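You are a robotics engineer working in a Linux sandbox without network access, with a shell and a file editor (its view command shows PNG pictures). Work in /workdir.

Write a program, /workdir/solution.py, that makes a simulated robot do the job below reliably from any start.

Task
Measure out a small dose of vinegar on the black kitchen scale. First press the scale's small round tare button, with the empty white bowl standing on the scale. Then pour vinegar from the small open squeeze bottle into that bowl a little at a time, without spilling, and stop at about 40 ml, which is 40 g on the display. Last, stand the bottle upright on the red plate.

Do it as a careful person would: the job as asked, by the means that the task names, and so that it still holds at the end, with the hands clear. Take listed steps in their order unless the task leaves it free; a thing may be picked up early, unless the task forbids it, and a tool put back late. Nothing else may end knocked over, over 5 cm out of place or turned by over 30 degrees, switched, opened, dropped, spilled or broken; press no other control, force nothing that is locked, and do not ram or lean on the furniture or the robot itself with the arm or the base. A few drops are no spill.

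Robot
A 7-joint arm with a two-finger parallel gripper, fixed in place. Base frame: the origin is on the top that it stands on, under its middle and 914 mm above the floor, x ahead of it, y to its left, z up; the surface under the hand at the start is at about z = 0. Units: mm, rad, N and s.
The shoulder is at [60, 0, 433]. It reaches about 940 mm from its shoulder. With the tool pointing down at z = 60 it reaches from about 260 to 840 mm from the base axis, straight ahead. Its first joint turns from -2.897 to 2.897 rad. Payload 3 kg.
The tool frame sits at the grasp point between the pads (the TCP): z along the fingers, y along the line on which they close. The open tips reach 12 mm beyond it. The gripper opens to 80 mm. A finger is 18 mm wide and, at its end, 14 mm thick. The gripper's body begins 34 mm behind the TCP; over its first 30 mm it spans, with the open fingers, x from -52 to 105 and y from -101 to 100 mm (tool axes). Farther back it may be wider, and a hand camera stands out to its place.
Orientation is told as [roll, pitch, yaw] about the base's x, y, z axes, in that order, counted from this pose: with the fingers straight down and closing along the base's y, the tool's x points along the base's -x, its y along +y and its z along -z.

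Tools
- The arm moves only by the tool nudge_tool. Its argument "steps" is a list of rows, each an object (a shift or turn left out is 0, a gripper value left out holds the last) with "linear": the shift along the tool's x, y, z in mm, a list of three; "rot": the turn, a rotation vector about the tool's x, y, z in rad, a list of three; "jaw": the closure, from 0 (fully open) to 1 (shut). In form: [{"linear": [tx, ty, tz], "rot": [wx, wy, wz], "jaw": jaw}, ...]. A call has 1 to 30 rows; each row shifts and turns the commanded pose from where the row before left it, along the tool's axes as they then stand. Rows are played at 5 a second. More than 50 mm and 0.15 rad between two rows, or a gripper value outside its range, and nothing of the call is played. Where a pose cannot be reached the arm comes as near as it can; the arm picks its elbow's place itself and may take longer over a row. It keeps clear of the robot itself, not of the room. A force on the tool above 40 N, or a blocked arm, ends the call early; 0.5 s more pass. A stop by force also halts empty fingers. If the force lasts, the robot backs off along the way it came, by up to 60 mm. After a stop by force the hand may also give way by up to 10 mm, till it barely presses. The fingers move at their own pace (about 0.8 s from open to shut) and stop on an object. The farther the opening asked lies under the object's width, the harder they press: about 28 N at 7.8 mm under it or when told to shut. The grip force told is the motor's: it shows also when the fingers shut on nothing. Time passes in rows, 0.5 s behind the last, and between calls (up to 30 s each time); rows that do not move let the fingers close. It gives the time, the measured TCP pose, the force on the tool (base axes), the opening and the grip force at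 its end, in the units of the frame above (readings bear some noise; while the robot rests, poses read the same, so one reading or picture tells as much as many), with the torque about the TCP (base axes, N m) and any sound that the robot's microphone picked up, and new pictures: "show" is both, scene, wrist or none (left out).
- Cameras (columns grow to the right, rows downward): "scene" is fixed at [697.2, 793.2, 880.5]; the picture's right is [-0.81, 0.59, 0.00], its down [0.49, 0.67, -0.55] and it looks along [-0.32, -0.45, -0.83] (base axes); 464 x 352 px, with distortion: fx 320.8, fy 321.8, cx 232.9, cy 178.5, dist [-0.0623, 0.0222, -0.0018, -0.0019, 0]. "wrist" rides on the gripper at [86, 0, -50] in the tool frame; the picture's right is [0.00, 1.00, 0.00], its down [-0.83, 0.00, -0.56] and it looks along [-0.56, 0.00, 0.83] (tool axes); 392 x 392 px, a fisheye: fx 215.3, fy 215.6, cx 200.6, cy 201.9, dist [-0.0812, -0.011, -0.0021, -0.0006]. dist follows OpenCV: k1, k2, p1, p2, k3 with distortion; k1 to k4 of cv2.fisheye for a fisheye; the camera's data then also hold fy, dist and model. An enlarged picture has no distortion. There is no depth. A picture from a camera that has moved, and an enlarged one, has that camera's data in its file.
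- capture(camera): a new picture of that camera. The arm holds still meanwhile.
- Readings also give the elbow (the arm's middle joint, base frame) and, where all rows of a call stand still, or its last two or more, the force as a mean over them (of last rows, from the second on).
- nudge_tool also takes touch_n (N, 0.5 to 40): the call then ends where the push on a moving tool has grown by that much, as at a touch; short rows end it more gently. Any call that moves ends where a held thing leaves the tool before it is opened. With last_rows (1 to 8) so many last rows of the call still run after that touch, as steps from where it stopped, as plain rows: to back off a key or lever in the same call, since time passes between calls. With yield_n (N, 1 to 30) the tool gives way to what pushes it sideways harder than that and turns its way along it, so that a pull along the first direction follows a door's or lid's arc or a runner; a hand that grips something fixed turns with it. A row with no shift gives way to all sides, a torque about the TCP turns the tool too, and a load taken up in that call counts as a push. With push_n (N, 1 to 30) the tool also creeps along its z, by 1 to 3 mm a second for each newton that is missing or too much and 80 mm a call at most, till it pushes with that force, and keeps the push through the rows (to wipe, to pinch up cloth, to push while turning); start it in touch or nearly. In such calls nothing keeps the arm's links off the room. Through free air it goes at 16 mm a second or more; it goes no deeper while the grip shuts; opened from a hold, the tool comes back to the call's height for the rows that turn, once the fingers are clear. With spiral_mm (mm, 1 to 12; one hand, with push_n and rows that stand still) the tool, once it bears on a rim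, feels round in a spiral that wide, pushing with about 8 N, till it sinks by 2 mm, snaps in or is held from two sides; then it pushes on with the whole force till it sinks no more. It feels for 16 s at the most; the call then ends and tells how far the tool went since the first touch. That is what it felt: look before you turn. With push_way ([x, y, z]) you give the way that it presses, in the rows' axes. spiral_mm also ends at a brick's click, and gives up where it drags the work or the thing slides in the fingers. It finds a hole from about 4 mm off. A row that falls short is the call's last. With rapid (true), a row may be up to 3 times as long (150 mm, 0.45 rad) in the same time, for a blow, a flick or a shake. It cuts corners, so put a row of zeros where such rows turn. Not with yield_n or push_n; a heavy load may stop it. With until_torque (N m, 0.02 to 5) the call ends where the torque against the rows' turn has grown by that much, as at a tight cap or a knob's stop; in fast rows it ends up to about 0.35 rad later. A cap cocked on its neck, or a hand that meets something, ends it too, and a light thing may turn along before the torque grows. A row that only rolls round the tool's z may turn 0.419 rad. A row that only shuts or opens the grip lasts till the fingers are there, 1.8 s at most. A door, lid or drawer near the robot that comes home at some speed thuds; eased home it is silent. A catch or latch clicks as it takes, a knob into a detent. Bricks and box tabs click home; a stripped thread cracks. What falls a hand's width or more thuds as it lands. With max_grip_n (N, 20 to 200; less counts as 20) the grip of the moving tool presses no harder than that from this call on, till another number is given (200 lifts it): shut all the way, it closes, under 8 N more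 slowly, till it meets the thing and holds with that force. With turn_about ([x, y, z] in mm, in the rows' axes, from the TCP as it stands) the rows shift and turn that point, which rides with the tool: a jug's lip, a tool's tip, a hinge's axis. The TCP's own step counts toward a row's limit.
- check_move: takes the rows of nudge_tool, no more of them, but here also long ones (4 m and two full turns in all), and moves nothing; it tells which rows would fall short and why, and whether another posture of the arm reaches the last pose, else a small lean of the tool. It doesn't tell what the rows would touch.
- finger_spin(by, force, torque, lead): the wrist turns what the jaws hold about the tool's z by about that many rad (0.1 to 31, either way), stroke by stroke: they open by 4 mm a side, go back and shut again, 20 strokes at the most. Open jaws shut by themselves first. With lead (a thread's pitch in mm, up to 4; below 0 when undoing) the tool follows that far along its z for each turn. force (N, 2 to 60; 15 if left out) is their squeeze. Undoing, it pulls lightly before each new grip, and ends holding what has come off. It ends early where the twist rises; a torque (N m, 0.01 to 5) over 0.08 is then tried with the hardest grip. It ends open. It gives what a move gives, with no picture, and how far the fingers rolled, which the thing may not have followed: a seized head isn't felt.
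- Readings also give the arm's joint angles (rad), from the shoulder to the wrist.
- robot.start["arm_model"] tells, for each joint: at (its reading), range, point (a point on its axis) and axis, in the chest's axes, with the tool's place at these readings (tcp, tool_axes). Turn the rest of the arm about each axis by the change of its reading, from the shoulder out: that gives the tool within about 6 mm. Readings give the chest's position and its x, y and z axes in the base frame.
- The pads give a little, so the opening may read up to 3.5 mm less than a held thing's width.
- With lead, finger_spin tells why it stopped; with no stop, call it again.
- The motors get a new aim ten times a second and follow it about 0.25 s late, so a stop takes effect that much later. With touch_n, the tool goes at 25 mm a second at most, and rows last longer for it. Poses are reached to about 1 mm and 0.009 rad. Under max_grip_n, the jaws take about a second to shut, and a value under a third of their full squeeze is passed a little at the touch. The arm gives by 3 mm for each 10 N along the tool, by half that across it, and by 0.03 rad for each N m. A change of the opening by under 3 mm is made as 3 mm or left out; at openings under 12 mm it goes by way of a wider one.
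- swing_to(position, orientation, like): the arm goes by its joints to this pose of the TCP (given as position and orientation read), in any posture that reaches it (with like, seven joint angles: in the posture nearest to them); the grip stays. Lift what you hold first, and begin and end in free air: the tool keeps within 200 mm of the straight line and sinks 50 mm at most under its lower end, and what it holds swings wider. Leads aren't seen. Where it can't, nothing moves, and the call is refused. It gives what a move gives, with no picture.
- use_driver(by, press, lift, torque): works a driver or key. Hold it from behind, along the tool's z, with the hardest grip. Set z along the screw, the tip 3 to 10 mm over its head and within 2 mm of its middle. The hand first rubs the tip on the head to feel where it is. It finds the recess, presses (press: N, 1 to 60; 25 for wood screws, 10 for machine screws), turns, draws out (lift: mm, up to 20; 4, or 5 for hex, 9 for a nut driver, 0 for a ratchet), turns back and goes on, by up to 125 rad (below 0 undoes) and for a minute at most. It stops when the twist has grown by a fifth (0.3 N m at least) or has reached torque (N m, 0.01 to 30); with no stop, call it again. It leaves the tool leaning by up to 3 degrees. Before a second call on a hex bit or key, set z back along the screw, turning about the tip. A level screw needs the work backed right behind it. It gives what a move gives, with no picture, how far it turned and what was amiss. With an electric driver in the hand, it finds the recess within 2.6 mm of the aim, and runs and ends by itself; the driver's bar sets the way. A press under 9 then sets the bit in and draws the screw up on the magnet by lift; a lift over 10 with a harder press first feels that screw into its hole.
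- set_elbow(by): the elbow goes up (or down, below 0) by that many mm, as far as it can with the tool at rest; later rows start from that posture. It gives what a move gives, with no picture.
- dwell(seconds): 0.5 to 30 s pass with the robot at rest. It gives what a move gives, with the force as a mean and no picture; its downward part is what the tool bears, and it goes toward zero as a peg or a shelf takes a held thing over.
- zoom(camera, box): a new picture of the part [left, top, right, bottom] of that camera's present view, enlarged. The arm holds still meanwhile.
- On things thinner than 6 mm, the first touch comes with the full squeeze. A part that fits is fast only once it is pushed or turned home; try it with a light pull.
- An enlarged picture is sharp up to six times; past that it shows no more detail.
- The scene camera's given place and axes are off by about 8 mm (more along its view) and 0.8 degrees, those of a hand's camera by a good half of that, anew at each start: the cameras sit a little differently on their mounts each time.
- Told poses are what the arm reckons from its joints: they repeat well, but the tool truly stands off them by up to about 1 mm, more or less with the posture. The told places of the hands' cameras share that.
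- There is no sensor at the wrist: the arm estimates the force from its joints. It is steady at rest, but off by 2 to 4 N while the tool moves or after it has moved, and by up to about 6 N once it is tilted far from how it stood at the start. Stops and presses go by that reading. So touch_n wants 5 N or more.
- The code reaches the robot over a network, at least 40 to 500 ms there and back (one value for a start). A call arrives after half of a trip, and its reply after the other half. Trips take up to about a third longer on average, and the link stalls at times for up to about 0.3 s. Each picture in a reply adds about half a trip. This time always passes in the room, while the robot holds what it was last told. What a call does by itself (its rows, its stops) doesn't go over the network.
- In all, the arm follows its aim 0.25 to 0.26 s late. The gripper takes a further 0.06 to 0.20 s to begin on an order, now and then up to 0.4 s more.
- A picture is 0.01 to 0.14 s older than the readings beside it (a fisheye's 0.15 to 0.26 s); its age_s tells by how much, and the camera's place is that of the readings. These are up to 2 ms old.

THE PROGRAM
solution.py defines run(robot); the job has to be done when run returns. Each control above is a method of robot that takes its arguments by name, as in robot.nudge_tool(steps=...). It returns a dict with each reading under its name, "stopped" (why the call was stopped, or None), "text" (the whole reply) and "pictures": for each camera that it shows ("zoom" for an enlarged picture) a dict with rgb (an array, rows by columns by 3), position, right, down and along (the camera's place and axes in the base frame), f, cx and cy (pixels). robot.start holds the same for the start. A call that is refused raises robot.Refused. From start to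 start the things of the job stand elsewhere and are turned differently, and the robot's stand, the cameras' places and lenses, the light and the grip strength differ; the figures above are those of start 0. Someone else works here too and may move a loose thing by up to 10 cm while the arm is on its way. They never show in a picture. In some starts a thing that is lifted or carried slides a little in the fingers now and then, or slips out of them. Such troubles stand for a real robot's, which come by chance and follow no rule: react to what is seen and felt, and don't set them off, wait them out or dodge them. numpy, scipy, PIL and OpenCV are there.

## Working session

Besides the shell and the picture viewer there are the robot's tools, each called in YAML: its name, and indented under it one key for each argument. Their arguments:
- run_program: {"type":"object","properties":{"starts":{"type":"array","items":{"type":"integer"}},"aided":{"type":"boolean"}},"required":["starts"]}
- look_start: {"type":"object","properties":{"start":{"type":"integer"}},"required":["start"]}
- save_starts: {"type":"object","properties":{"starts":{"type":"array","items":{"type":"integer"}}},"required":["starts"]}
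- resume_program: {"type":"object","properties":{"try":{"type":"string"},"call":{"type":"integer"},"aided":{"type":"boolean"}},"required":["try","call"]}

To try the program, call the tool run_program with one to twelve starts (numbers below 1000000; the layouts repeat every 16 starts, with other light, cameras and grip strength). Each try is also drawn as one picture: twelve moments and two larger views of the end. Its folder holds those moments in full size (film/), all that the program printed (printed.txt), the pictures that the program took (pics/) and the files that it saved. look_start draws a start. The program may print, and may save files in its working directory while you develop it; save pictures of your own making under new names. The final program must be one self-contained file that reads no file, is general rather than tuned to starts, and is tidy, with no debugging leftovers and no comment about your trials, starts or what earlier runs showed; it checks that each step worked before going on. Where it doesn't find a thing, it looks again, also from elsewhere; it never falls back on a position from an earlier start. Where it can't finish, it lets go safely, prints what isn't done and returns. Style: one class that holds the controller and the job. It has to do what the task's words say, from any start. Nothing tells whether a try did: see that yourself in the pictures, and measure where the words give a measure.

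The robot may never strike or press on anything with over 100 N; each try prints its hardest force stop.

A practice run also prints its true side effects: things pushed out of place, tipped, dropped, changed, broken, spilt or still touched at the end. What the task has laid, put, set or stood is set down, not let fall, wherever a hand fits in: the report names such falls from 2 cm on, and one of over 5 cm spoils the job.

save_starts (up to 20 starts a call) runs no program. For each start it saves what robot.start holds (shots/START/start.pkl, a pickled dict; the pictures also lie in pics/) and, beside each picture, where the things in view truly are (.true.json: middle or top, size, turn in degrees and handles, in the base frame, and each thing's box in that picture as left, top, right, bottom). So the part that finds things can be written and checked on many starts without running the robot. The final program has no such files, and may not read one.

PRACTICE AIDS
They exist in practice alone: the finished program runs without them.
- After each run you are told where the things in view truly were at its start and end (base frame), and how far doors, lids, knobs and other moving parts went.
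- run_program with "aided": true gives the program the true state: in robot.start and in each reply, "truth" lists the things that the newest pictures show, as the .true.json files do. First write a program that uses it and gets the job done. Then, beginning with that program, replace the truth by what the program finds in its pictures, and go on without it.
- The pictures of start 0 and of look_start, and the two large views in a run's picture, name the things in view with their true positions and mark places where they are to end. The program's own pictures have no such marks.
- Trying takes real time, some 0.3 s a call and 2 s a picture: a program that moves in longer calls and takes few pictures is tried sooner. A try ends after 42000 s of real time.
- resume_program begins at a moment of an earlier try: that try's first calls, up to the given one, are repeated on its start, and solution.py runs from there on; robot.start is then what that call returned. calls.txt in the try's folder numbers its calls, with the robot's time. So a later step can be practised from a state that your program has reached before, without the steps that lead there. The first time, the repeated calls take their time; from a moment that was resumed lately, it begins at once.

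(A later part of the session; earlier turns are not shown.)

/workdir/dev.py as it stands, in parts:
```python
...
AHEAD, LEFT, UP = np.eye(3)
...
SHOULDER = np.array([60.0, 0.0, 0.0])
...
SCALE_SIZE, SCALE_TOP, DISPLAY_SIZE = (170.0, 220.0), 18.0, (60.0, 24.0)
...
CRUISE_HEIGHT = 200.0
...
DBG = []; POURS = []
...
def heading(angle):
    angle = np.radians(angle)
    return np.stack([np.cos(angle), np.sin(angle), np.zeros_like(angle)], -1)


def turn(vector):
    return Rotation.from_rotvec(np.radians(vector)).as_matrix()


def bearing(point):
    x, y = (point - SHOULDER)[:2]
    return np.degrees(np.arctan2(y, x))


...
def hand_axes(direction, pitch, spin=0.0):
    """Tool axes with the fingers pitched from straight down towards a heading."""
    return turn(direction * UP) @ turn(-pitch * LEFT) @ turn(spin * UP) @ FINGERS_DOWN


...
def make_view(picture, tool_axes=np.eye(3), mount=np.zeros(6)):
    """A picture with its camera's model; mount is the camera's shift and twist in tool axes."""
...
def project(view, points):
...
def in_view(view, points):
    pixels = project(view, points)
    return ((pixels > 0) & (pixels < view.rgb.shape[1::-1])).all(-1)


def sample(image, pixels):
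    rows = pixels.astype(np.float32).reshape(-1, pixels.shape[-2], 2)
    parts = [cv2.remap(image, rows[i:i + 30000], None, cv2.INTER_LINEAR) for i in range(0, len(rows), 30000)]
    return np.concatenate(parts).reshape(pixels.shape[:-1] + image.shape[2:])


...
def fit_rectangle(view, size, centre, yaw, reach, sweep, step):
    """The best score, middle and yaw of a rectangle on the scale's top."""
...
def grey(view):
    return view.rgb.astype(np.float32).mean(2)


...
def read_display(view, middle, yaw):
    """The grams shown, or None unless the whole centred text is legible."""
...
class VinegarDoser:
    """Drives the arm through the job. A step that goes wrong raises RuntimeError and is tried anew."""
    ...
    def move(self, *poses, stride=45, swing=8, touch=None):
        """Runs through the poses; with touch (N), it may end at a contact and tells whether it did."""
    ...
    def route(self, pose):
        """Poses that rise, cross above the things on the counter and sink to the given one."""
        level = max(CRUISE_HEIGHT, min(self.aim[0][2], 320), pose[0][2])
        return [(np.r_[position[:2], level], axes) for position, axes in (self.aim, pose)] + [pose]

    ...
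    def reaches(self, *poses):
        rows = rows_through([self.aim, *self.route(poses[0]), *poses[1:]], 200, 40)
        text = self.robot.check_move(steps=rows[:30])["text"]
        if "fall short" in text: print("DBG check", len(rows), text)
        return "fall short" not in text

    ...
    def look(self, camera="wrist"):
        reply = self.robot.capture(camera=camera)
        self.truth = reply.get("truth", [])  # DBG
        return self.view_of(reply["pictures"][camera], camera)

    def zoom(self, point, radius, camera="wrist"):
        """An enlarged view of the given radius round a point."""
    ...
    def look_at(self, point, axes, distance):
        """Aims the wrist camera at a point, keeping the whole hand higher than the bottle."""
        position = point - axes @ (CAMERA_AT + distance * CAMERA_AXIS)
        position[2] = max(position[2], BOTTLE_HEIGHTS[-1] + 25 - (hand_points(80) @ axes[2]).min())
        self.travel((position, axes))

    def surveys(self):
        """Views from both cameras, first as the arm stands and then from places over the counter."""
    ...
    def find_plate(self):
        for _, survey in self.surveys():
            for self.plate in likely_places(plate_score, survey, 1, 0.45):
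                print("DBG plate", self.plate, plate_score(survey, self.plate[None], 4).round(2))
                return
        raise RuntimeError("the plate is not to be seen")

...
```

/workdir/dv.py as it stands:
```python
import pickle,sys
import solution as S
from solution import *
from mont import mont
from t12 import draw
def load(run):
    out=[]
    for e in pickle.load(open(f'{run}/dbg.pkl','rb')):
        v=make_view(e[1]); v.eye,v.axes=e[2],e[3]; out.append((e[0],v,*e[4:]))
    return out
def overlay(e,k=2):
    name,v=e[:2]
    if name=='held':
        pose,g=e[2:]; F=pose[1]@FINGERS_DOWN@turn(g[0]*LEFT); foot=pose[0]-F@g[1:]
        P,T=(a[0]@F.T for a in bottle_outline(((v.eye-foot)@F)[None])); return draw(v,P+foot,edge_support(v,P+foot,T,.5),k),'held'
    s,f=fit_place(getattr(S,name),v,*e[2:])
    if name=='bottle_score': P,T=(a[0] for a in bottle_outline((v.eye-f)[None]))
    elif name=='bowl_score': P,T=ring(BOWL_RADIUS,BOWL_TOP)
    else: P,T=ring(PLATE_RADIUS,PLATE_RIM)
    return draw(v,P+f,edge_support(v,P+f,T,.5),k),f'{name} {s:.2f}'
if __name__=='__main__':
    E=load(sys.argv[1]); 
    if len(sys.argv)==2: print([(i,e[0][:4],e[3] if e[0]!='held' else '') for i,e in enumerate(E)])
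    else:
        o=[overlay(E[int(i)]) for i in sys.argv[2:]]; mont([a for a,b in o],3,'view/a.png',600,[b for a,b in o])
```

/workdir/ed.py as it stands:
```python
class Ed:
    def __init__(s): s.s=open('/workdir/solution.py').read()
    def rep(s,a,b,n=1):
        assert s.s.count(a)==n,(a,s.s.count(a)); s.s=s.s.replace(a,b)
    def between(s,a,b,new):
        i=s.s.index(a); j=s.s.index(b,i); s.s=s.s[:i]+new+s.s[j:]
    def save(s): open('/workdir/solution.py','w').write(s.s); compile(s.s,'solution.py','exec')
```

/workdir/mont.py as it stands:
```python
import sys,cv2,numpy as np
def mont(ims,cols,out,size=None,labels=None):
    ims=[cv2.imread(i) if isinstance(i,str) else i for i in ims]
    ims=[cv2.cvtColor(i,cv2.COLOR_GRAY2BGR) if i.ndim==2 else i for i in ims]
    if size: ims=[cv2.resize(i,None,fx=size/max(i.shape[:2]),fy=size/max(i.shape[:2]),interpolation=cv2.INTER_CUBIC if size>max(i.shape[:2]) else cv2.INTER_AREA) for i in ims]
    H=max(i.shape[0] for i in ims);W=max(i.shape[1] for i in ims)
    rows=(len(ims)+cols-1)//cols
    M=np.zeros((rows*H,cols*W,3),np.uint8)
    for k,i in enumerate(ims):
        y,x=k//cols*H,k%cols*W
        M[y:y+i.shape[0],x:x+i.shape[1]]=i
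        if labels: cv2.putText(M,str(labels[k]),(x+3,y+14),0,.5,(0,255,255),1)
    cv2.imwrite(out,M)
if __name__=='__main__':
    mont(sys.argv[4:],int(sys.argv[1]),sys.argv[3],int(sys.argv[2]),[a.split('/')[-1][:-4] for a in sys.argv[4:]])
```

```bash
cd /workdir && python3 - <<'EOF'
from ed import Ed
e=Ed()
e.between('    def route(self, pose):','    def reaches(self','''    def route(self, pose):
        """Poses that lead to the given one, above the things on the counter and round the robot's base."""
        first, last = self.aim, pose
        if np.linalg.norm(last[0] - first[0]) > 25 and min(first[0][2], last[0][2]) < CRUISE_HEIGHT:
            level = max(CRUISE_HEIGHT, min(first[0][2], 320), last[0][2])
            first, last = ((np.r_[position[:2], level], axes) for position, axes in (first, last))
        swing = bearing(last[0]) - bearing(first[0])
        detour = turn((swing / 2 if abs(swing) > 70 else 0) * UP)
        return [first, (SHOULDER + detour @ (first[0] - SHOULDER), detour @ first[1]), last, pose]

    def travel(self, pose):
        self.move(*self.route(pose), stride=45 if self.grip is None else 30)

''')
e.save()
EOF
cp solution.py dev.py; cat exp_dist.py
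```

```text
# test harness: corrupts what the program remembers, as if a thing had been moved
src=open('/workdir/dev.py').read()
src=src[:src.index('def run(robot):')]+'''
class T(VinegarDoser):
    once=set()
    def first(s,k):
        if k in s.once: return False
        s.once.add(k); return True
    def find_bottle(s):
        if s.mode==0 and s.first("fb"): s.bottle=s.bottle+95*heading(200.); print("## bottle prior off")
        if s.mode==3 and s.first("fb"): s.bottle=s.bottle+200*heading(200.); print("## bottle prior far off")
        super().find_bottle()
    def grip_heading(s,foot,grip,obs):
        if s.mode==0 and s.grip is None and s.first("gh"): foot+=70*heading(300.); print("## bottle moved before grasp")
        if s.mode in(0,1) and s.grip is not None and s.first("gp"): s.plate=s.plate+95*heading(30.+200*s.mode); print("## plate moved")
        return super().grip_heading(foot,grip,obs)
    def hover_over_bowl(s):
        if s.mode==1 and s.first("hb"): d=80*heading(250.); s.bowl=s.bowl+d; s.display=s.display+d; s.yaw+=10; print("## scale moved")
        super().hover_over_bowl()
    def press_axes(s):
        if s.mode==2 and s.first("pa"): print("## no room"); return None
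        if s.mode==1 and s.first("pa"): s.display=s.display+60*heading(180.); print("## scale moved before press")
        return super().press_axes()
    def holding_well(s):
        if s.mode==3 and s.grip is not None:
            if s.tilt>75 and s.first("hw"): s.bad=True; print("## slid too far")
            if getattr(s,"bad",False): return False
        return super().holding_well()
    def release(s):
        s.bad=False; super().release()
def run(robot):
    import pickle; np.set_printoptions(suppress=True, precision=2, legacy="1.25")
    d=T(robot); T.once=set()
    d.find_plate(); P=np.array([[318,474],[500,124],[258,392],[291,538]]); d.mode=int(np.linalg.norm(P-d.plate[:2],axis=1).argmin()); print("## mode",d.mode)
    d.run()
    pickle.dump(DBG, open("dbg.pkl", "wb"))
    print("DBG pours", " ".join(POURS))
'''
open('/workdir/solution.py','w').write(src)
```

```bash
cd /workdir && cat > exp_dist2.py <<'EOF'
src=open('/workdir/dev.py').read()
src=src[:src.index('def run(robot):')]+'''
class T(VinegarDoser):
    once=set()
    def first(s,k):
        if k in s.once: return False
        s.once.add(k); return True
    def find_scale(s):
        if s.mode==0 and s.first("fs"):
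            print("## all surveys, empty"); list(s.surveys())
        super().find_scale()
    def stand_on_plate(s):
        if s.mode==0 and s.first("sp"):
            print("## all surveys, holding"); list(s.surveys())
        super().stand_on_plate()
    def holding_well(s):
        if s.mode==1 and s.grip is not None:
            if s.tilt>70 and s.first("hw"): s.bad=True; print("## slid too far")
            if getattr(s,"bad",False): return False
        return super().holding_well()
    def release(s):
        s.bad=False; super().release()
def run(robot):
    import pickle; np.set_printoptions(suppress=True, precision=2, legacy="1.25")
    d=T(robot); T.once=set()
    d.find_plate(); P=np.array([[113,352],[470,166],[291,538],[325,251]]); d.mode=int(np.linalg.norm(P-d.plate[:2],axis=1).argmin())//2; print("## mode",d.mode)
    d.run()
    pickle.dump(DBG, open("dbg.pkl", "wb"))
    print("DBG pours", " ".join(POURS))
'''
open('/workdir/solution.py','w').write(src)
EOF
python3 exp_dist2.py
```

```text
(no output)
```

run_program:
  starts: [17,21,25,2]
  aided: true

```text
start 17: the program ran to its end; ended at 315 s after 178 calls; force stops 0; side effects: none; picture: runs/024_start17/film.png
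truly, at the start (base frame, mm): kitchen scale tare button middle [631.0, 629.0, 19.0], slid to -0.0 (shut 0.0, open 2.0); vinegar squeeze bottle middle [384.0, 456.0, 58.0], turned -170.0 degrees; small white bowl middle [517.0, 655.0, 46.0], turned 45.0 degrees; red side plate middle [113.0, 352.0, 14.0], turned -170.0 degrees
truly, at the end (base frame, mm): kitchen scale tare button middle [631.0, 629.0, 19.0], slid to -0.0 (shut 0.0, open 2.0); vinegar squeeze bottle middle [110.0, 348.0, 63.0], turned -133.0 degrees; small white bowl middle [517.0, 655.0, 46.0], turned 45.0 degrees; red side plate middle [113.0, 352.0, 14.0], turned -170.0 degrees
truly, parts that move: kitchen scale tare button slides from 0 (shut) to 2 (open) mm: -0 at the start, -0 to 1.6 on the way, -0 at the end; kitchen tongs arm turns from 0 (shut) to 7 (open) degrees: -0 at the start, -0 to -0 on the way, -0 at the end; dial turns from 0 (shut) to 355 (open) degrees: 0 at the start, 0 to 0 on the way, 0 at the end; pan unit top drawer slides from 0 (shut) to 460 (open) mm: 0 at the start, 0 to 0 on the way, 0 at the end; induction plate heat dial turns from 210 (shut) to 0 (open) degrees: 210 at the start, 210 to 210 on the way, 210 at the end
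DBG plate [100. 368.   0.] [0.92]
## mode 0
DBG plate [100. 368.   0.] [0.93]
DBG bottle scene 24 0.64 [372.5 467.4   0. ]
## all surveys, empty
DBG scale 0.9 0.6 [0.9, 0.32] [516. 648.   0.] [594.  575.3   0. ] 47.8
DBG display 0.99 [591.  579.8   0. ] 49.2 1.03
DBG display 0.99 [602.3 582.4   0. ] 49.2 1.03
DBG display 1.0 [600.  592.6   0. ] 49.2 1.06
DBG calib [-13.22   0.93   7.72  -0.18   0.04  -0.07 595.31 586.74  48.92] 0.1 0.21
DBG bowl 0.71 [519.41 653.4    0.  ]
DBG bottle wrist 30 0.62 [383.4 454.2   0. ]
DBG room -50 162
DBG press [-0.1  1.7 -2.5] click [-0.7, -1.2, 4.3]
The scale is tared.
DBG bottle wrist 30 0.65 [383.4 455.4   0. ]
DBG plate 0.74 [115. 351.   0.]
DBG bottle wrist 30 0.62 [383.4 456.5   0. ]
DBG bottle wrist 3 0.51 [384.9 455.4   0. ]
DBG grip 70 48.6 30.8
   DBG truth [-4.8 -0.3 82.9] 1 0.3
DBG bowl 0.88 [517.91 652.9    0.  ]
   DBG truth [-4.4  0.3 83. ] 1 0.4
## all surveys, holding
DBG sight plate 0.82 [113. 352.   0.]
DBG held 0.66 [39.4 -5.   0.4 84.5] 47.4 293.5
   DBG truth [-7.9 -0.4 85.1] 10 0.3
DBG sight plate 0.74 [111. 353.   0.]
DBG held 0.71 [34.9 -6.9  0.  84.5] 47.4 298.5
   DBG truth [-11.4  -0.1  85.3] 8 8.7
DBG set down [1.  0.  4.1]
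DBG bottle wrist 30 0.73 [109.2 347.5   5. ]
DBG sight plate 0.87 [114. 351.   0.]
Done: 40 g are in the bowl and the bottle stands on the plate.
DBG pours 84.0/8 86.0/14 88.0/24 90.0/33 90.6/37 90.9/40

start 21: the program ran to its end; ended at 262 s after 196 calls; force stops 0; side effects: none; picture: runs/024_start21/film.png
truly, at the start (base frame, mm): kitchen scale tare button middle [841.0, -2.0, 19.0], slid to -0.0 (shut 0.0, open 2.0); vinegar squeeze bottle middle [460.0, -6.0, 58.0], turned 43.0 degrees; small white bowl middle [779.0, 98.0, 46.0], turned 0.0 degrees; red side plate middle [471.0, 165.0, 14.0], turned -175.0 degrees; lid middle [725.0, 460.0, 264.0], turned 0.0 degrees; dial middle [690.0, 280.0, 48.0], turned to 0.0 degrees (shut 0.0, open 355.0); kitchen timer middle [690.0, 280.0, 17.0], turned -10.0 degrees; frying oil bottle middle [725.0, 460.0, 134.0], turned 0.0 degrees
truly, at the end (base frame, mm): kitchen scale tare button middle [841.0, -2.0, 19.0], slid to -0.0 (shut 0.0, open 2.0); vinegar squeeze bottle middle [459.0, -5.0, 58.0], turned 43.0 degrees; small white bowl middle [779.0, 98.0, 46.0], turned 0.0 degrees; red side plate middle [471.0, 165.0, 14.0], turned -175.0 degrees; kitchen scale middle [780.0, 80.0, 9.0], turned 4.0 degrees; dial middle [690.0, 280.0, 48.0], turned to 0.0 degrees (shut 0.0, open 355.0); kitchen timer middle [690.0, 280.0, 17.0], turned -10.0 degrees
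truly, parts that move: kitchen scale tare button slides from 0 (shut) to 2 (open) mm: -0 at the start, -0 to 1 on the way, -0 at the end; dial turns from 0 (shut) to 355 (open) degrees: 0 at the start, 0 to 0 on the way, 0 at the end; kitchen tongs arm turns from 0 (shut) to 7 (open) degrees: -0 at the start, -0 to -0 on the way, -0 at the end; pan unit top drawer slides from 0 (shut) to 460 (open) mm: 0 at the start, 0 to 0 on the way, 0 at the end; induction plate heat dial turns from 210 (shut) to 0 (open) degrees: 210 at the start, 210 to 210 on the way, 210 at the end
9 -17.1   0. ]
## all surveys, empty
DBG scale 0.57 0.73 [0.9, 0.37] [776. 100.   0.] [782.1  -7.3   0. ] 2.3
DBG display 0.99 [783.6  -4.3   0. ] 3.7 1.03
DBG display 0.99 [783.6  -8.1   0. ] 3.7 1.03
DBG display 1.0 [786.6  -7.7   0. ] 3.7 1.03
DBG calib [ -4.33  -1.99   4.27  -0.14  -0.07  -0.   785.34  -5.72   3.91] 0.08 0.18
DBG bowl 0.74 [778.61  95.03   0.  ]
DBG bottle wrist 30 0.88 [459.9  -6.6   0. ]
DBG room -50 213
DBG press [ 0.4  0.7 -2.8] click [0.6, -0.4, 4.1]
The scale is tared.
DBG bottle wrist 30 0.85 [459.9  -5.9   0. ]
DBG plate 0.76 [471. 163.   0.]
DBG bottle wrist 30 0.73 [459.9  -5.9   0. ]
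DBG bottle wrist 3 0.59 [459.1  -7.4   0. ]
DBG grip 70 49.0 22.5
   DBG truth [-5.2  0.  82.2] 0 0.4
DBG bowl 0.86 [780.11  97.03   0.  ]
   DBG truth [-5.6  0.  81.5] 0 0.3
DBG unreadable 40? [[29, 7, 46, 59], [80, 6, 40, 60], [154, 21, 38, 45]]
DBG display 1.0 [785.   -5.3   0. ] 3.2
DBG unreadable 40? [[29, 8, 46, 58], [79, 6, 41, 61], [154, 20, 24, 44]]
DBG display 1.0 [785.   -5.3   0. ] 3.9
DBG unreadable 40? [[29, 7, 46, 59], [80, 6, 40, 60], [154, 20, 22, 45]]
Trouble: the display cannot be read
DBG bowl 0.85 [777.61  95.03   0.  ]
   DBG truth [-5.3  0.1 82.2] 0 0.5
DBG unreadable 40? [[28, 8, 46, 58], [79, 7, 40, 60], [154, 21, 21, 45]]
DBG display 1.0 [785.  -5.   0.] 3.9
DBG unreadable 40? [[29, 7, 45, 58], [79, 6, 41, 60], [154, 21, 38, 44]]
DBG display 1.0 [785.  -5.   0.] 3.9
DBG unreadable 40? [[29, 7, 46, 59], [79, 6, 41, 61], [154, 21, 38, 45]]
Trouble: the display cannot be read
DBG bowl 0.84 [777.61  95.53   0.  ]
   DBG truth [-5.6  0.4 82.1] 1 0.1
DBG unreadable 40? [[30, 7, 46, 58], [80, 6, 41, 60], [155, 21, 38, 44]]
DBG display 1.0 [785.   -5.3   0. ] 3.9
DBG unreadable 40? [[28, 7, 46, 58], [79, 6, 40, 60], [154, 20, 23, 45]]
DBG display 1.0 [785.   -5.3   0. ] 3.2
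DBG unreadable 40? [[28, 8, 46, 58], [79, 6, 40, 60], [154, 20, 21, 44]]
Trouble: the display cannot be read
DBG bowl 0.85 [777.11  95.53   0.  ]
   DBG truth [-6.1  0.1 81.8] 1 0.2
DBG unreadable 40? [[28, 7, 46, 59], [79, 6, 40, 60], [154, 21, 21, 44]]
DBG display 1.0 [785.   -5.3   0. ] 3.9
DBG unreadable 40? [[29, 6, 45, 59], [79, 6, 40, 60], [154, 20, 38, 44]]
DBG display 1.0 [785.   -5.3   0. ] 3.9
DBG unreadable 40? [[29, 6, 45, 59], [79, 6, 41, 60], [154, 20, 38, 44]]
Trouble: the display cannot be read
DBG set down [ 0.   0.5 -0.7]
Not done: pour 40 g of vinegar; stand the bottle on the plate
DBG pours 86.0/8 88.0/17 90.0/24 92.0/32 92.8/37 93.1/40

start 25: the program ran to its end; ended at 353 s after 273 calls; force stops 0; side effects: none; picture: runs/024_start25/film.png
truly, at the start (base frame, mm): kitchen scale tare button middle [631.0, 628.0, 19.0], slid to -0.0 (shut 0.0, open 2.0); vinegar squeeze bottle middle [334.0, 370.0, 58.0], turned 67.0 degrees; small white bowl middle [517.0, 655.0, 46.0], turned 45.0 degrees; red side plate middle [291.0, 538.0, 14.0], turned 54.0 degrees; lid middle [223.0, 873.0, 264.0], turned 45.0 degrees; kitchen tongs middle [-140.0, 524.0, 98.0], turned 45.0 degrees; dial middle [325.0, 721.0, 48.0], turned to 0.0 degrees (shut 0.0, open 355.0); kitchen tongs arm middle [-162.0, 537.0, 98.0], turned to -0.0 degrees (shut 0.0, open 7.0); kitchen timer middle [325.0, 721.0, 17.0], turned 35.0 degrees; frying oil bottle middle [223.0, 873.0, 134.0], turned 45.0 degrees
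truly, at the end (base frame, mm): kitchen scale tare button middle [631.0, 628.0, 19.0], slid to -0.0 (shut 0.0, open 2.0); vinegar squeeze bottle middle [293.0, 543.0, 63.0], turned 62.0 degrees; small white bowl middle [517.0, 655.0, 46.0], turned 45.0 degrees; red side plate middle [291.0, 538.0, 14.0], turned 54.0 degrees; kitchen scale middle [530.0, 643.0, 9.0], turned 49.0 degrees; dial middle [325.0, 721.0, 48.0], turned to 0.0 degrees (shut 0.0, open 355.0); kitchen timer middle [325.0, 721.0, 17.0], turned 35.0 degrees
truly, parts that move: kitchen scale tare button slides from 0 (shut) to 2 (open) mm: -0 at the start, -0 to 1.3 on the way, -0 at the end; dial turns from 0 (shut) to 355 (open) degrees: 0 at the start, 0 to 0 on the way, 0 at the end; kitchen tongs arm turns from 0 (shut) to 7 (open) degrees: -0 at the start, -0 to -0 on the way, -0 at the end; pan unit top drawer slides from 0 (shut) to 460 (open) mm: 0 at the start, 0 to 0 on the way, 0 at the end; induction plate heat dial turns from 210 (shut) to 0 (open) degrees: 210 at the start, 210 to 210 on the way, 210 at the end
G bottle scene 24 0.6 [333.1 370.5   0. ]
DBG scale 0.64 0.47 [0.87, 0.33] [516. 656.   0.] [597.9 583.    0. ] 48.4
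DBG display 0.98 [594.9 586.    0. ] 49.1 1.06
DBG display 0.99 [595.3 586.7   0. ] 49.1 1.06
DBG display 0.99 [594.9 586.7   0. ] 49.1 1.06
DBG calib [ -7.48  -0.54   9.5   -0.25   0.16  -0.07 594.95 586.23  49.14] 0.17 0.3
DBG bowl 0.69 [518.28 653.08   0.  ]
DBG bottle wrist 30 0.74 [332.8 369.4   0. ]
DBG room -50 235
DBG press [ 0.   0.2 -2.8] click [-1.3, -2.9, 4.8]
The scale is tared.
DBG bottle wrist 30 0.73 [333.1 369.8   0. ]
DBG plate 0.69 [292. 537.   0.]
DBG bottle wrist 30 0.66 [333.1 369.4   0. ]
DBG bottle wrist 3 0.56 [333.9 369.4   0. ]
DBG grip 70 49.5 28.6
DBG move [336. 365. 193.] 14.5 0.2 stopped in row 10: the held thing left the tool; t [-0.468, 0.754, 1.115, 2.541, 0.602, 0.318, -2.211] [1.1, 0.5, -0.6]
Trouble: the bottle has left the fingers
DBG bottle wrist 30 0.62 [335.4 351.    0. ]
DBG plate 0.7 [292. 539.   0.]
DBG bottle wrist 30 0.67 [335.8 351.    0. ]
DBG bottle wrist 3 0.58 [336.1 352.1   0. ]
DBG grip 70 48.5 28.8
DBG move [338. 347. 193.] 52.7 0.2 stopped in row 7: the held thing left the tool; th [-0.564, 0.977, 1.026, 2.573, 0.052, 0.19, -1.885] [-0.6, 0.5, -0.2]
Trouble: the bottle has left the fingers
DBG bottle wrist 30 0.64 [335.4 349.5   0. ]
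DBG plate 0.73 [292. 538.   0.]
DBG bottle wrist 30 0.59 [334.2 349.9   0. ]
DBG bottle wrist 3 0.58 [336.1 349.5   0. ]
DBG grip 70 47.5 28.8
   DBG truth [-5.   0.3 81.8] 0 0.2
DBG bowl 0.8 [517.78 653.08   0.  ]
   DBG truth [-5.6  0.5 84.1] 0 0.2
## slid too far
Trouble: the bottle has slid too far in the fingers
DBG set down [0.3 0.3 1.8]
DBG bottle wrist 30 0.68 [332.8 351.4   0. ]
DBG plate 0.72 [291. 538.   0.]
DBG bottle wrist 30 0.64 [333.9 349.9   0. ]
DBG bottle wrist 3 0.58 [334.6 349.9   0. ]
DBG grip 70 47.2 28.9
   DBG truth [-6.1 -0.3 83.2] 0 0.3
DBG bowl 0.81 [517.78 653.08   0.  ]
   DBG truth [-5.6  0.1 83. ] 0 0.3
DBG held 0.68 [41.6 -4.2  0.  86. ] 47.2 261.7
   DBG truth [-8.1  0.3 85.3] 75 80.3
DBG sight plate 0.78 [292. 539.   0.]
DBG held 0.67 [35.6 -3.1 -0.4 85.2] 47.0 334.5
   DBG truth [-9.2  0.3 85.8] 7 6.5
DBG sight plate 0.76 [289. 540.   0.]
   DBG truth [-9.  -0.3 85.6] 1 12.4
DBG set down [0.2 0.8 2.4]
DBG bottle wrist 30 0.73 [293.1 541.6   5. ]
DBG sight plate 0.85 [291. 538.   0.]
Done: 40 g are in the bowl and the bottle stands on the plate.
DBG pours 86.0/8 90.0/7 86.0/7 88.0/15 90.0/20 92.0/28 93.6/35 93.9/38 94.2/40

start 2: the program ran to its end; ended at 305 s after 231 calls; force stops 0; side effects: none; picture: runs/024_start2/film.png
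truly, at the start (base frame, mm): kitchen scale tare button middle [667.0, 593.0, 19.0], slid to -0.0 (shut 0.0, open 2.0); vinegar squeeze bottle middle [634.0, 429.0, 58.0], turned 146.0 degrees; small white bowl middle [552.0, 620.0, 46.0], turned 45.0 degrees; red side plate middle [325.0, 251.0, 14.0], turned 106.0 degrees
truly, at the end (base frame, mm): kitchen scale tare button middle [667.0, 593.0, 19.0], slid to -0.0 (shut 0.0, open 2.0); vinegar squeeze bottle middle [323.0, 254.0, 63.0], turned 150.0 degrees; small white bowl middle [552.0, 620.0, 46.0], turned 45.0 degrees; red side plate middle [325.0, 251.0, 14.0], turned 106.0 degrees
truly, parts that move: kitchen scale tare button slides from 0 (shut) to 2 (open) mm: -0 at the start, -0 to 1.4 on the way, -0 at the end; dial turns from 0 (shut) to 355 (open) degrees: 0 at the start, 0 to 0 on the way, 0 at the end; pan unit top drawer slides from 0 (shut) to 460 (open) mm: 0 at the start, 0 to 0 on the way, 0 at the end; induction plate heat dial turns from 210 (shut) to 0 (open) degrees: 210 at the start, 210 to 210 on the way, 210 at the end
DBG plate [328. 256.   0.] [0.95]
## mode 1
DBG plate [328. 256.   0.] [0.95]
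DBG bottle scene 24 0.26 [ -46.9 -231.6    0. ]
DBG bottle scene 24 0.62 [640.4 437.8   0. ]
DBG scale 0.9 0.6 [0.85, 0.33] [540. 612.   0.] [630.4 549.5   0. ] 48.4
DBG display 1.0 [628.9 554.7   0. ] 49.1 1.06
DBG display 0.99 [627.4 548.7   0. ] 49.1 1.06
DBG display 1.0 [631.2 548.    0. ] 48.4 1.06
DBG calib [ -6.93  -2.42  12.63   0.19  -0.07   0.05 630.47 551.21  48.82] 0.08 0.16
DBG bowl 0.82 [555.18 619.01   0.  ]
DBG bottle wrist 30 0.83 [634.  428.8   0. ]
DBG room -50 -8
DBG room 42 33
DBG press [-0.8  1.6 -2.7] click [-2.7, -1.0, 3.9]
The scale is tared.
DBG bottle wrist 30 0.79 [634.8 427.6   0. ]
DBG plate 0.55 [325. 254.   0.]
DBG bottle wrist 30 0.78 [634.8 429.5   0. ]
DBG bottle wrist 3 0.61 [635.1 428.4   0. ]
DBG grip 70 47.9 27.4
   DBG truth [-4.8  0.3 82.3] 1 0.2
DBG bowl 0.86 [553.68 617.01   0.  ]
   DBG truth [-4.5 -0.9 82.8] 1 0.2
## slid too far
Trouble: the bottle has slid too far in the fingers
DBG set down [0.  1.5 0. ]
DBG bottle wrist 30 0.84 [635.9 429.1   0. ]
DBG plate 0.55 [325. 254.   0.]
DBG bottle wrist 30 0.77 [635.5 430.2   0. ]
DBG bottle wrist 3 0.67 [636.2 429.9   0. ]
DBG grip 70 47.2 29.1
   DBG truth [-5.2  0.1 82. ] 1 0.2
DBG bowl 0.85 [554.68 616.51   0.  ]
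   DBG truth [-4.7  0.4 82.1] 0 0.4
DBG sight plate 0.82 [325. 251.   0.]
DBG held 0.74 [44.2 -3.9  1.1 83.8] 47.2 286.7
   DBG truth [-5.4  0.5 84.6] 3 0.3
DBG sight plate 0.75 [324. 250.   0.]
   DBG truth [-5.9  0.1 84.9] 2 3.8
DBG set down [ 0.4 -0.4  3.3]
DBG bottle wrist 30 0.69 [323.5 252.9   5. ]
DBG sight plate 0.85 [327. 251.   0.]
Done: 39 g are in the bowl and the bottle stands on the plate.
DBG pours 84.0/5 84.0/6 86.0/14 88.0/19 90.0/28 91.6/35 91.9/39
```

```bash
cd /workdir && cp dev.py solution.py; ls runs/024_start21/pics/*zoom.png | tail -22 | tr '\n' ' '; python3 mont.py 4 300 view/a.png $(ls runs/024_start21/pics/*zoom.png | tail -16)
```

```text
runs/024_start21/pics/135_zoom.png runs/024_start21/pics/138_zoom.png runs/024_start21/pics/142_zoom.png runs/024_start21/pics/144_zoom.png runs/024_start21/pics/149_zoom.png runs/024_start21/pics/151_zoom.png runs/024_start21/pics/156_zoom.png runs/024_start21/pics/158_zoom.png runs/024_start21/pics/162_zoom.png runs/024_start21/pics/165_zoom.png runs/024_start21/pics/168_zoom.png runs/024_start21/pics/170_zoom.png runs/024_start21/pics/172_zoom.png runs/024_start21/pics/183_zoom.png runs/024_start21/pics/185_zoom.png runs/024_start21/pics/187_zoom.png runs/024_start21/pics/197_zoom.png runs/024_start21/pics/199_zoom.png runs/024_start21/pics/201_zoom.png runs/024_start21/pics/211_zoom.png runs/024_start21/pics/213_zoom.png runs/024_start21/pics/216_zoom.png 
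```

View /workdir/view/a.png

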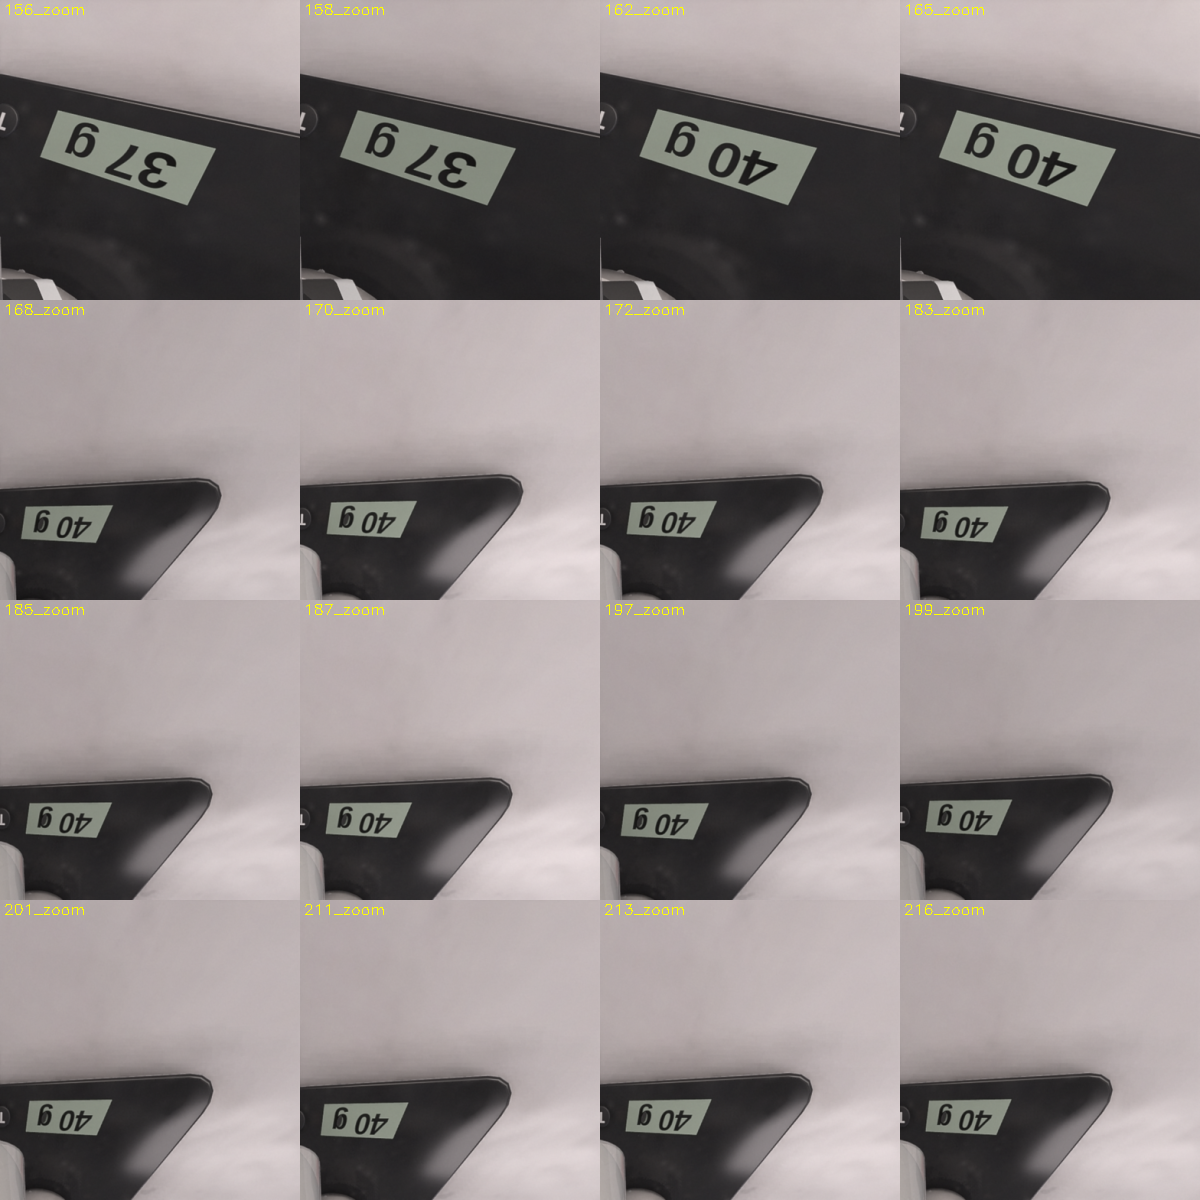

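```bash
cd /workdir && python3 - <<'EOF'
from PIL import Image
fs=[165,168,170,216]
W=Image.new('RGB',(1200,1000))
for k,i in enumerate(fs):
    im=Image.open(f'runs/024_start21/pics/{i}_zoom.png'); w,h=im.size
    box=(0,int(.3*h),int(.6*w),int(.8*h)) if k==0 else (0,int(.58*h),int(.42*w),int(.93*h))
    W.paste(im.crop(box).resize((600,500),Image.LANCZOS),((k%2)*600,(k//2)*500))
W.save('view/a.png'); print(w,h)
EOF
```

```text
392 392
```

View /workdir/view/a.png

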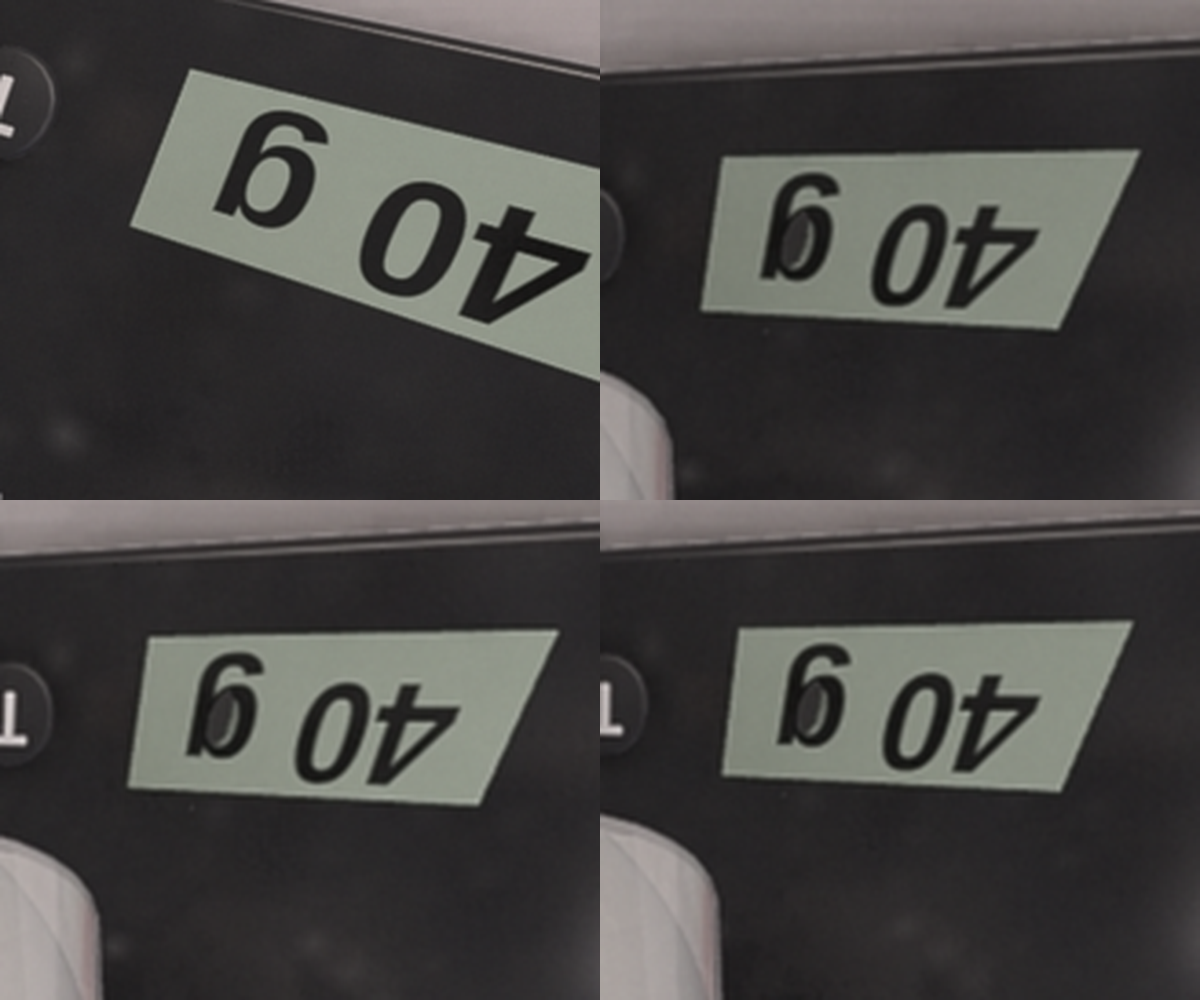

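```bash
cd /workdir && grep -c unreadable runs/01[4568]*/printed.txt runs/024*/printed.txt | grep -v ':0'; cat t15.py; cat runs/024_start21/pics/168_zoom.json | head -c 900; echo; grep -n "" runs/024_start21/calls.txt | sed -n 140,165p; cat exp_pour.py | head -60
```

```text
runs/015_start2/printed.txt:10
runs/024_start21/printed.txt:12
from dv import *
import json,glob
def pic(f):
    j=json.load(open(f[:-4]+'.json')); j['rgb']=cv2.imread(f)[:,:,::-1]; j['position']=np.array(j['position']); return j
if __name__=='__main__':
    print(open('runs/010_start2/calls.txt').read()[:900])
    Z=sorted(glob.glob('runs/010_start2/pics/*zoom.png')); ims=[cv2.imread(Z[5])]; print(json.load(open(Z[5][:-4]+'.json')))
    E=load('runs/010_start4'); P=[e for e in E if e[0]=='plate_score']
    ims+=[overlay(P[k])[0] for k in (1,2)]
    mont(ims,3,'view/a.png',600)
    Z=sorted(glob.glob('runs/010_start4/pics/*zoom.png')); print(len(Z))
    mont(Z[56:92],9,'view/b.png',200,[z[-12:-9] for z in Z[56:92]])
{"position": [787.2, -43.4, 186.2], "right": [-0.912, 0.0057, -0.4102], "down": [-0.2931, 0.6906, 0.6612], "along": [0.287, 0.7233, -0.6282], "f": 199.6, "cx": -36.3, "cy": 427.9, "age_s": 0.195}
140:140 176.6 s zoom
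141:141 178.9 s dwell
142:142 179.1 s zoom
143:143 179.3 s capture
144:144 184.3 s nudge_tool
145:145 184.4 s zoom
146:146 184.7 s capture
147:147 185.5 s zoom
148:148 185.7 s capture
149:149 186.5 s zoom
150:150 186.7 s capture
151:151 191.3 s nudge_tool
152:152 193.0 s dwell
153:153 195.1 s nudge_tool
154:154 195.2 s capture
155:155 195.6 s capture
156:156 198.8 s nudge_tool
157:157 202.9 s nudge_tool
158:158 203.1 s zoom
159:159 203.3 s capture
160:160 204.1 s zoom
161:161 204.3 s capture
162:162 205.1 s zoom
163:163 205.4 s capture
164:164 210.0 s nudge_tool
165:165 211.7 s dwell
import sys
off,margin=map(float,sys.argv[1:3]); steps=eval(sys.argv[3])
src=open('/workdir/dev.py').read()
src=src.replace('bowl - 12 * way',f'bowl + {off} * way').replace('(26, 14))',f'(26, {margin}))')
src=src[:src.index('def run(robot):')]+f'''
def run(robot):
    d=VinegarDoser(robot)
    d.mount=np.array([-0.24,-5.28,-2.99,0.21,-0.07,0.1]); d.display=np.array([597.6,588.1,0]); d.yaw=48.6
    b=d.bowl=np.array([517.,655,0]); d.grip=GRIP; d.tilt=42.0; d.plate=np.array([241.,439,0])
    d.tilt_to(77)
    g=0; log=[]; t0=d.readings["clock"]
    while g<1:
        d.tilt_to(d.tilt+2); g=d.weigh(); print(d.tilt,g)
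    th=d.tilt
    for s in [None]+{steps}:
        if s is not None:
            th+=s; d.tilt_to(th)
        d.tilt_to(th-10)
        W=[d.weigh()]
        for k in range(3):
            d.wait(1); W.append(d.weigh())
        print(s, th, W, round(d.readings["clock"]-t0,1), d.readings["joint angles"])
    d.tilt_to(0)
    direction=bearing(d.plate)+70
    d.travel(grip_pose(d.plate+45*UP,direction,GRIP)); d.set_down(d.plate+5*UP,direction)
    d.look_at(b, hand_axes(bearing(b),0), 300)
    d.zoom(b+40*UP,70); d.zoom(b,170)
'''
open('/workdir/solution.py','w').write(src)
```

```bash
cd /workdir && cat > exp_look2.py <<'EOF'
src=open('/workdir/dev.py').read()
src=src[:src.index('def run(robot):')]+'''
def run(robot):
    d=VinegarDoser(robot); d.look("scene")
    b=np.array([t["centre"] for t in d.truth if "bowl" in t["name"]][0])*[1,1,0]
    d.look_at(b-60*heading(bearing(b)+80), hand_axes(bearing(b),0), 300)
    d.zoom(b+20*UP,200); d.zoom(b+60*UP,65)
    for k in range(4): d.zoom(b+110*heading(90.*k+45+bearing(b)),90)
    d.zoom(b-106*heading(bearing(b)+86)+18*UP,50)
'''
open('/workdir/solution.py','w').write(src)
EOF
python3 exp_look2.py; tail -1 runs/024_start21/calls.txt
```

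```text
196 262.4 s nudge_tool
```

resume_program:
  try: "024_start21"
  call: 196
  aided: true

```text
start 21: the program ran to its end; ended at 270 s after 11 calls; force stops 0; side effects: none; picture: runs/025_start21/film.png
truly, at the start (base frame, mm): kitchen scale tare button middle [841.0, -2.0, 19.0], slid to -0.0 (shut 0.0, open 2.0); vinegar squeeze bottle middle [460.0, -6.0, 58.0], turned 43.0 degrees; small white bowl middle [779.0, 98.0, 46.0], turned 0.0 degrees; red side plate middle [471.0, 165.0, 14.0], turned -175.0 degrees; lid middle [725.0, 460.0, 264.0], turned 0.0 degrees; dial middle [690.0, 280.0, 48.0], turned to 0.0 degrees (shut 0.0, open 355.0); kitchen timer middle [690.0, 280.0, 17.0], turned -10.0 degrees; frying oil bottle middle [725.0, 460.0, 134.0], turned 0.0 degrees
truly, at the end (base frame, mm): kitchen scale tare button middle [841.0, -2.0, 19.0], slid to -0.0 (shut 0.0, open 2.0); vinegar squeeze bottle middle [459.0, -5.0, 58.0], turned 43.0 degrees; small white bowl middle [779.0, 98.0, 46.0], turned 0.0 degrees; red side plate middle [471.0, 165.0, 14.0], turned -175.0 degrees; kitchen scale middle [780.0, 80.0, 9.0], turned 4.0 degrees; dial middle [690.0, 280.0, 48.0], turned to 0.0 degrees (shut 0.0, open 355.0); kitchen timer middle [690.0, 280.0, 17.0], turned -10.0 degrees; nozzle cap middle [950.0, 250.0, 23.0], turned 0.0 degrees; pan unit top drawer middle [876.0, 91.0, -184.0], slid to 0.0 (shut 0.0, open 460.0); lid middle [725.0, 460.0, 264.0], turned 0.0 degrees; frying oil bottle middle [725.0, 460.0, 134.0], turned 0.0 degrees
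truly, parts that move: kitchen scale tare button slides from 0 (shut) to 2 (open) mm: -0 at the start, -0 to 1 on the way, -0 at the end; dial turns from 0 (shut) to 355 (open) degrees: 0 at the start, 0 to 0 on the way, 0 at the end; kitchen tongs arm turns from 0 (shut) to 7 (open) degrees: -0 at the start, -0 to -0 on the way, -0 at the end; pan unit top drawer slides from 0 (shut) to 460 (open) mm: 0 at the start, 0 to 0 on the way, 0 at the end; induction plate heat dial turns from 210 (shut) to 0 (open) degrees: 210 at the start, 210 to 210 on the way, 210 at the end
```

```bash
cd /workdir && cp dev.py solution.py; python3 mont.py 4 390 view/a.png $(ls runs/025_start21/pics/*zoom.png | tail -7)
```

```text
(no output)
```

View /workdir/view/a.png

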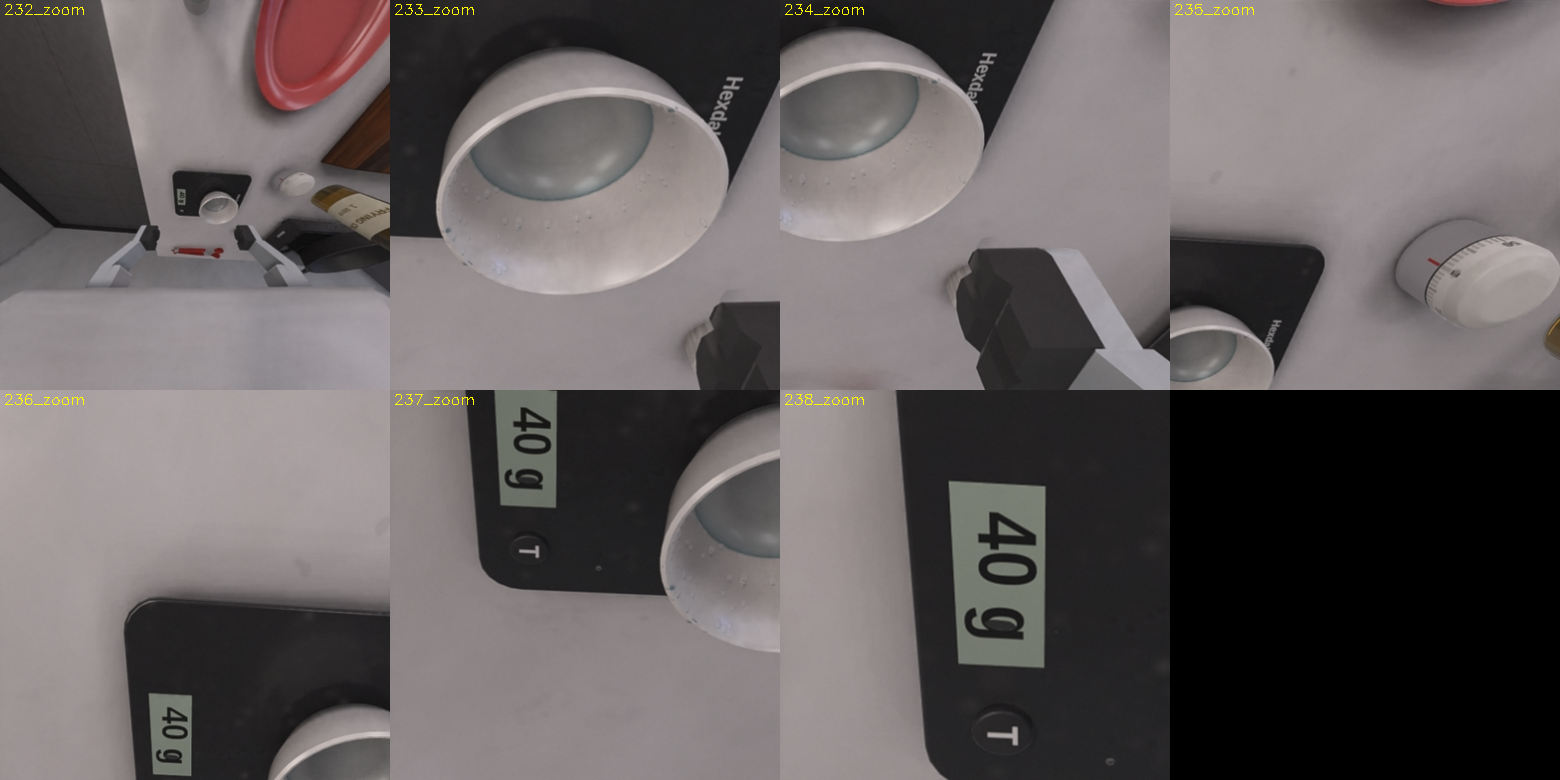

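```bash
cd /workdir && cat > t30.py <<'EOF'
import glob,re,json,pickle,sys,io,contextlib
from dev import *
from multiprocessing import Pool
def pic(f):
    j=json.load(open(f[:-4]+'.json')); j['rgb']=cv2.imread(f)[:,:,::-1]; j['position']=np.array(j['position']); return j
def one(d):
    t=open(d+'/printed.txt').read()
    m=re.findall(r'DBG calib \[(.*?)\]',t)
    if not m: return []
    x=np.array(m[-1].split(),float); out=[]
    disp=np.r_[x[6:8],0]; yaw=x[8]
    for f in sorted(glob.glob(d+'/pics/*zoom.png')):
        p=pic(f); r,dn,al=(np.array(p[k]) for k in('right','down','along'))
        A=np.c_[-0.829*dn-0.559*al,r,-0.559*dn+0.829*al]
        v=make_view(p,A,x[:6])
        if not in_view(v,disp+18*UP) or np.linalg.norm(v.eye-disp)>500: continue
        s,mid,y=fit_rectangle(v,DISPLAY_SIZE,disp,yaw,3,1.5,1.5)
        if s<0.4: continue
        with contextlib.redirect_stdout(io.StringIO()): g=read_display(v,mid,y)
        X,Y=np.arange(-30,30.1,0.25),np.arange(12,-12.1,-0.25)
        P=mid+18*UP+X[None,:,None]*heading(y)+Y[:,None,None]*heading(y+90)
        out.append((f,s,g,sample(grey(v),project(v,P))))
    return out
if __name__=='__main__':
    ds=sorted(glob.glob('runs/01[4568]_*')+glob.glob('runs/024_*'))
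    R=sum(Pool(4).map(one,ds),[]); pickle.dump(R,open('faces.pkl','wb'))
    from collections import Counter
    print(len(R),sorted(Counter(r[2] for r in R).items(),key=lambda a:(a[0] is None,a[0])))
EOF
nproc; time python3 t30.py
```

```text
2
1514 [(0, 711), (2, 3), (3, 7), (4, 15), (5, 47), (6, 38), (7, 20), (8, 18), (9, 17), (10, 18), (11, 6), (12, 10), (13, 22), (14, 14), (15, 11), (16, 5), (17, 12), (18, 9), (19, 11), (20, 14), (21, 19), (22, 9), (23, 5), (24, 4), (25, 4), (26, 10), (27, 4), (28, 8), (29, 13), (30, 9), (31, 10), (32, 5), (33, 2), (34, 14), (35, 10), (36, 20), (37, 16), (38, 17), (39, 32), (40, 67), (41, 16), (135, 143), (None, 69)]
real	0m33.048s
user	1m1.550s
sys	0m2.038s
```

```bash
cd /workdir && cat > t31.py <<'EOF'
import pickle,numpy as np,cv2
R=pickle.load(open('faces.pkl','rb'))
N=[r for r in R if r[2] is None]
sel=N+[next(r for r in R if r[2]==g) for g in (0,7,11,135,41,38,29,26)]
W=np.zeros((((len(sel)+6)//7)*90,7*200),np.uint8)
for k,r in enumerate(sel):
    im=cv2.resize(np.clip(r[3]*1.3,0,255).astype(np.uint8),(196,76))
    y,x=(k//7)*90,(k%7)*200
    W[y+12:y+88,x:x+196]=im; cv2.putText(W,r[0][5:].replace('start','').replace('/pics/',' ')[:-9]+f' {r[1]:.2f}',(x,y+10),0,0.38,255)
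cv2.imwrite('view/a.png',W)
EOF
python3 t31.py
```

```text
(no output)
```

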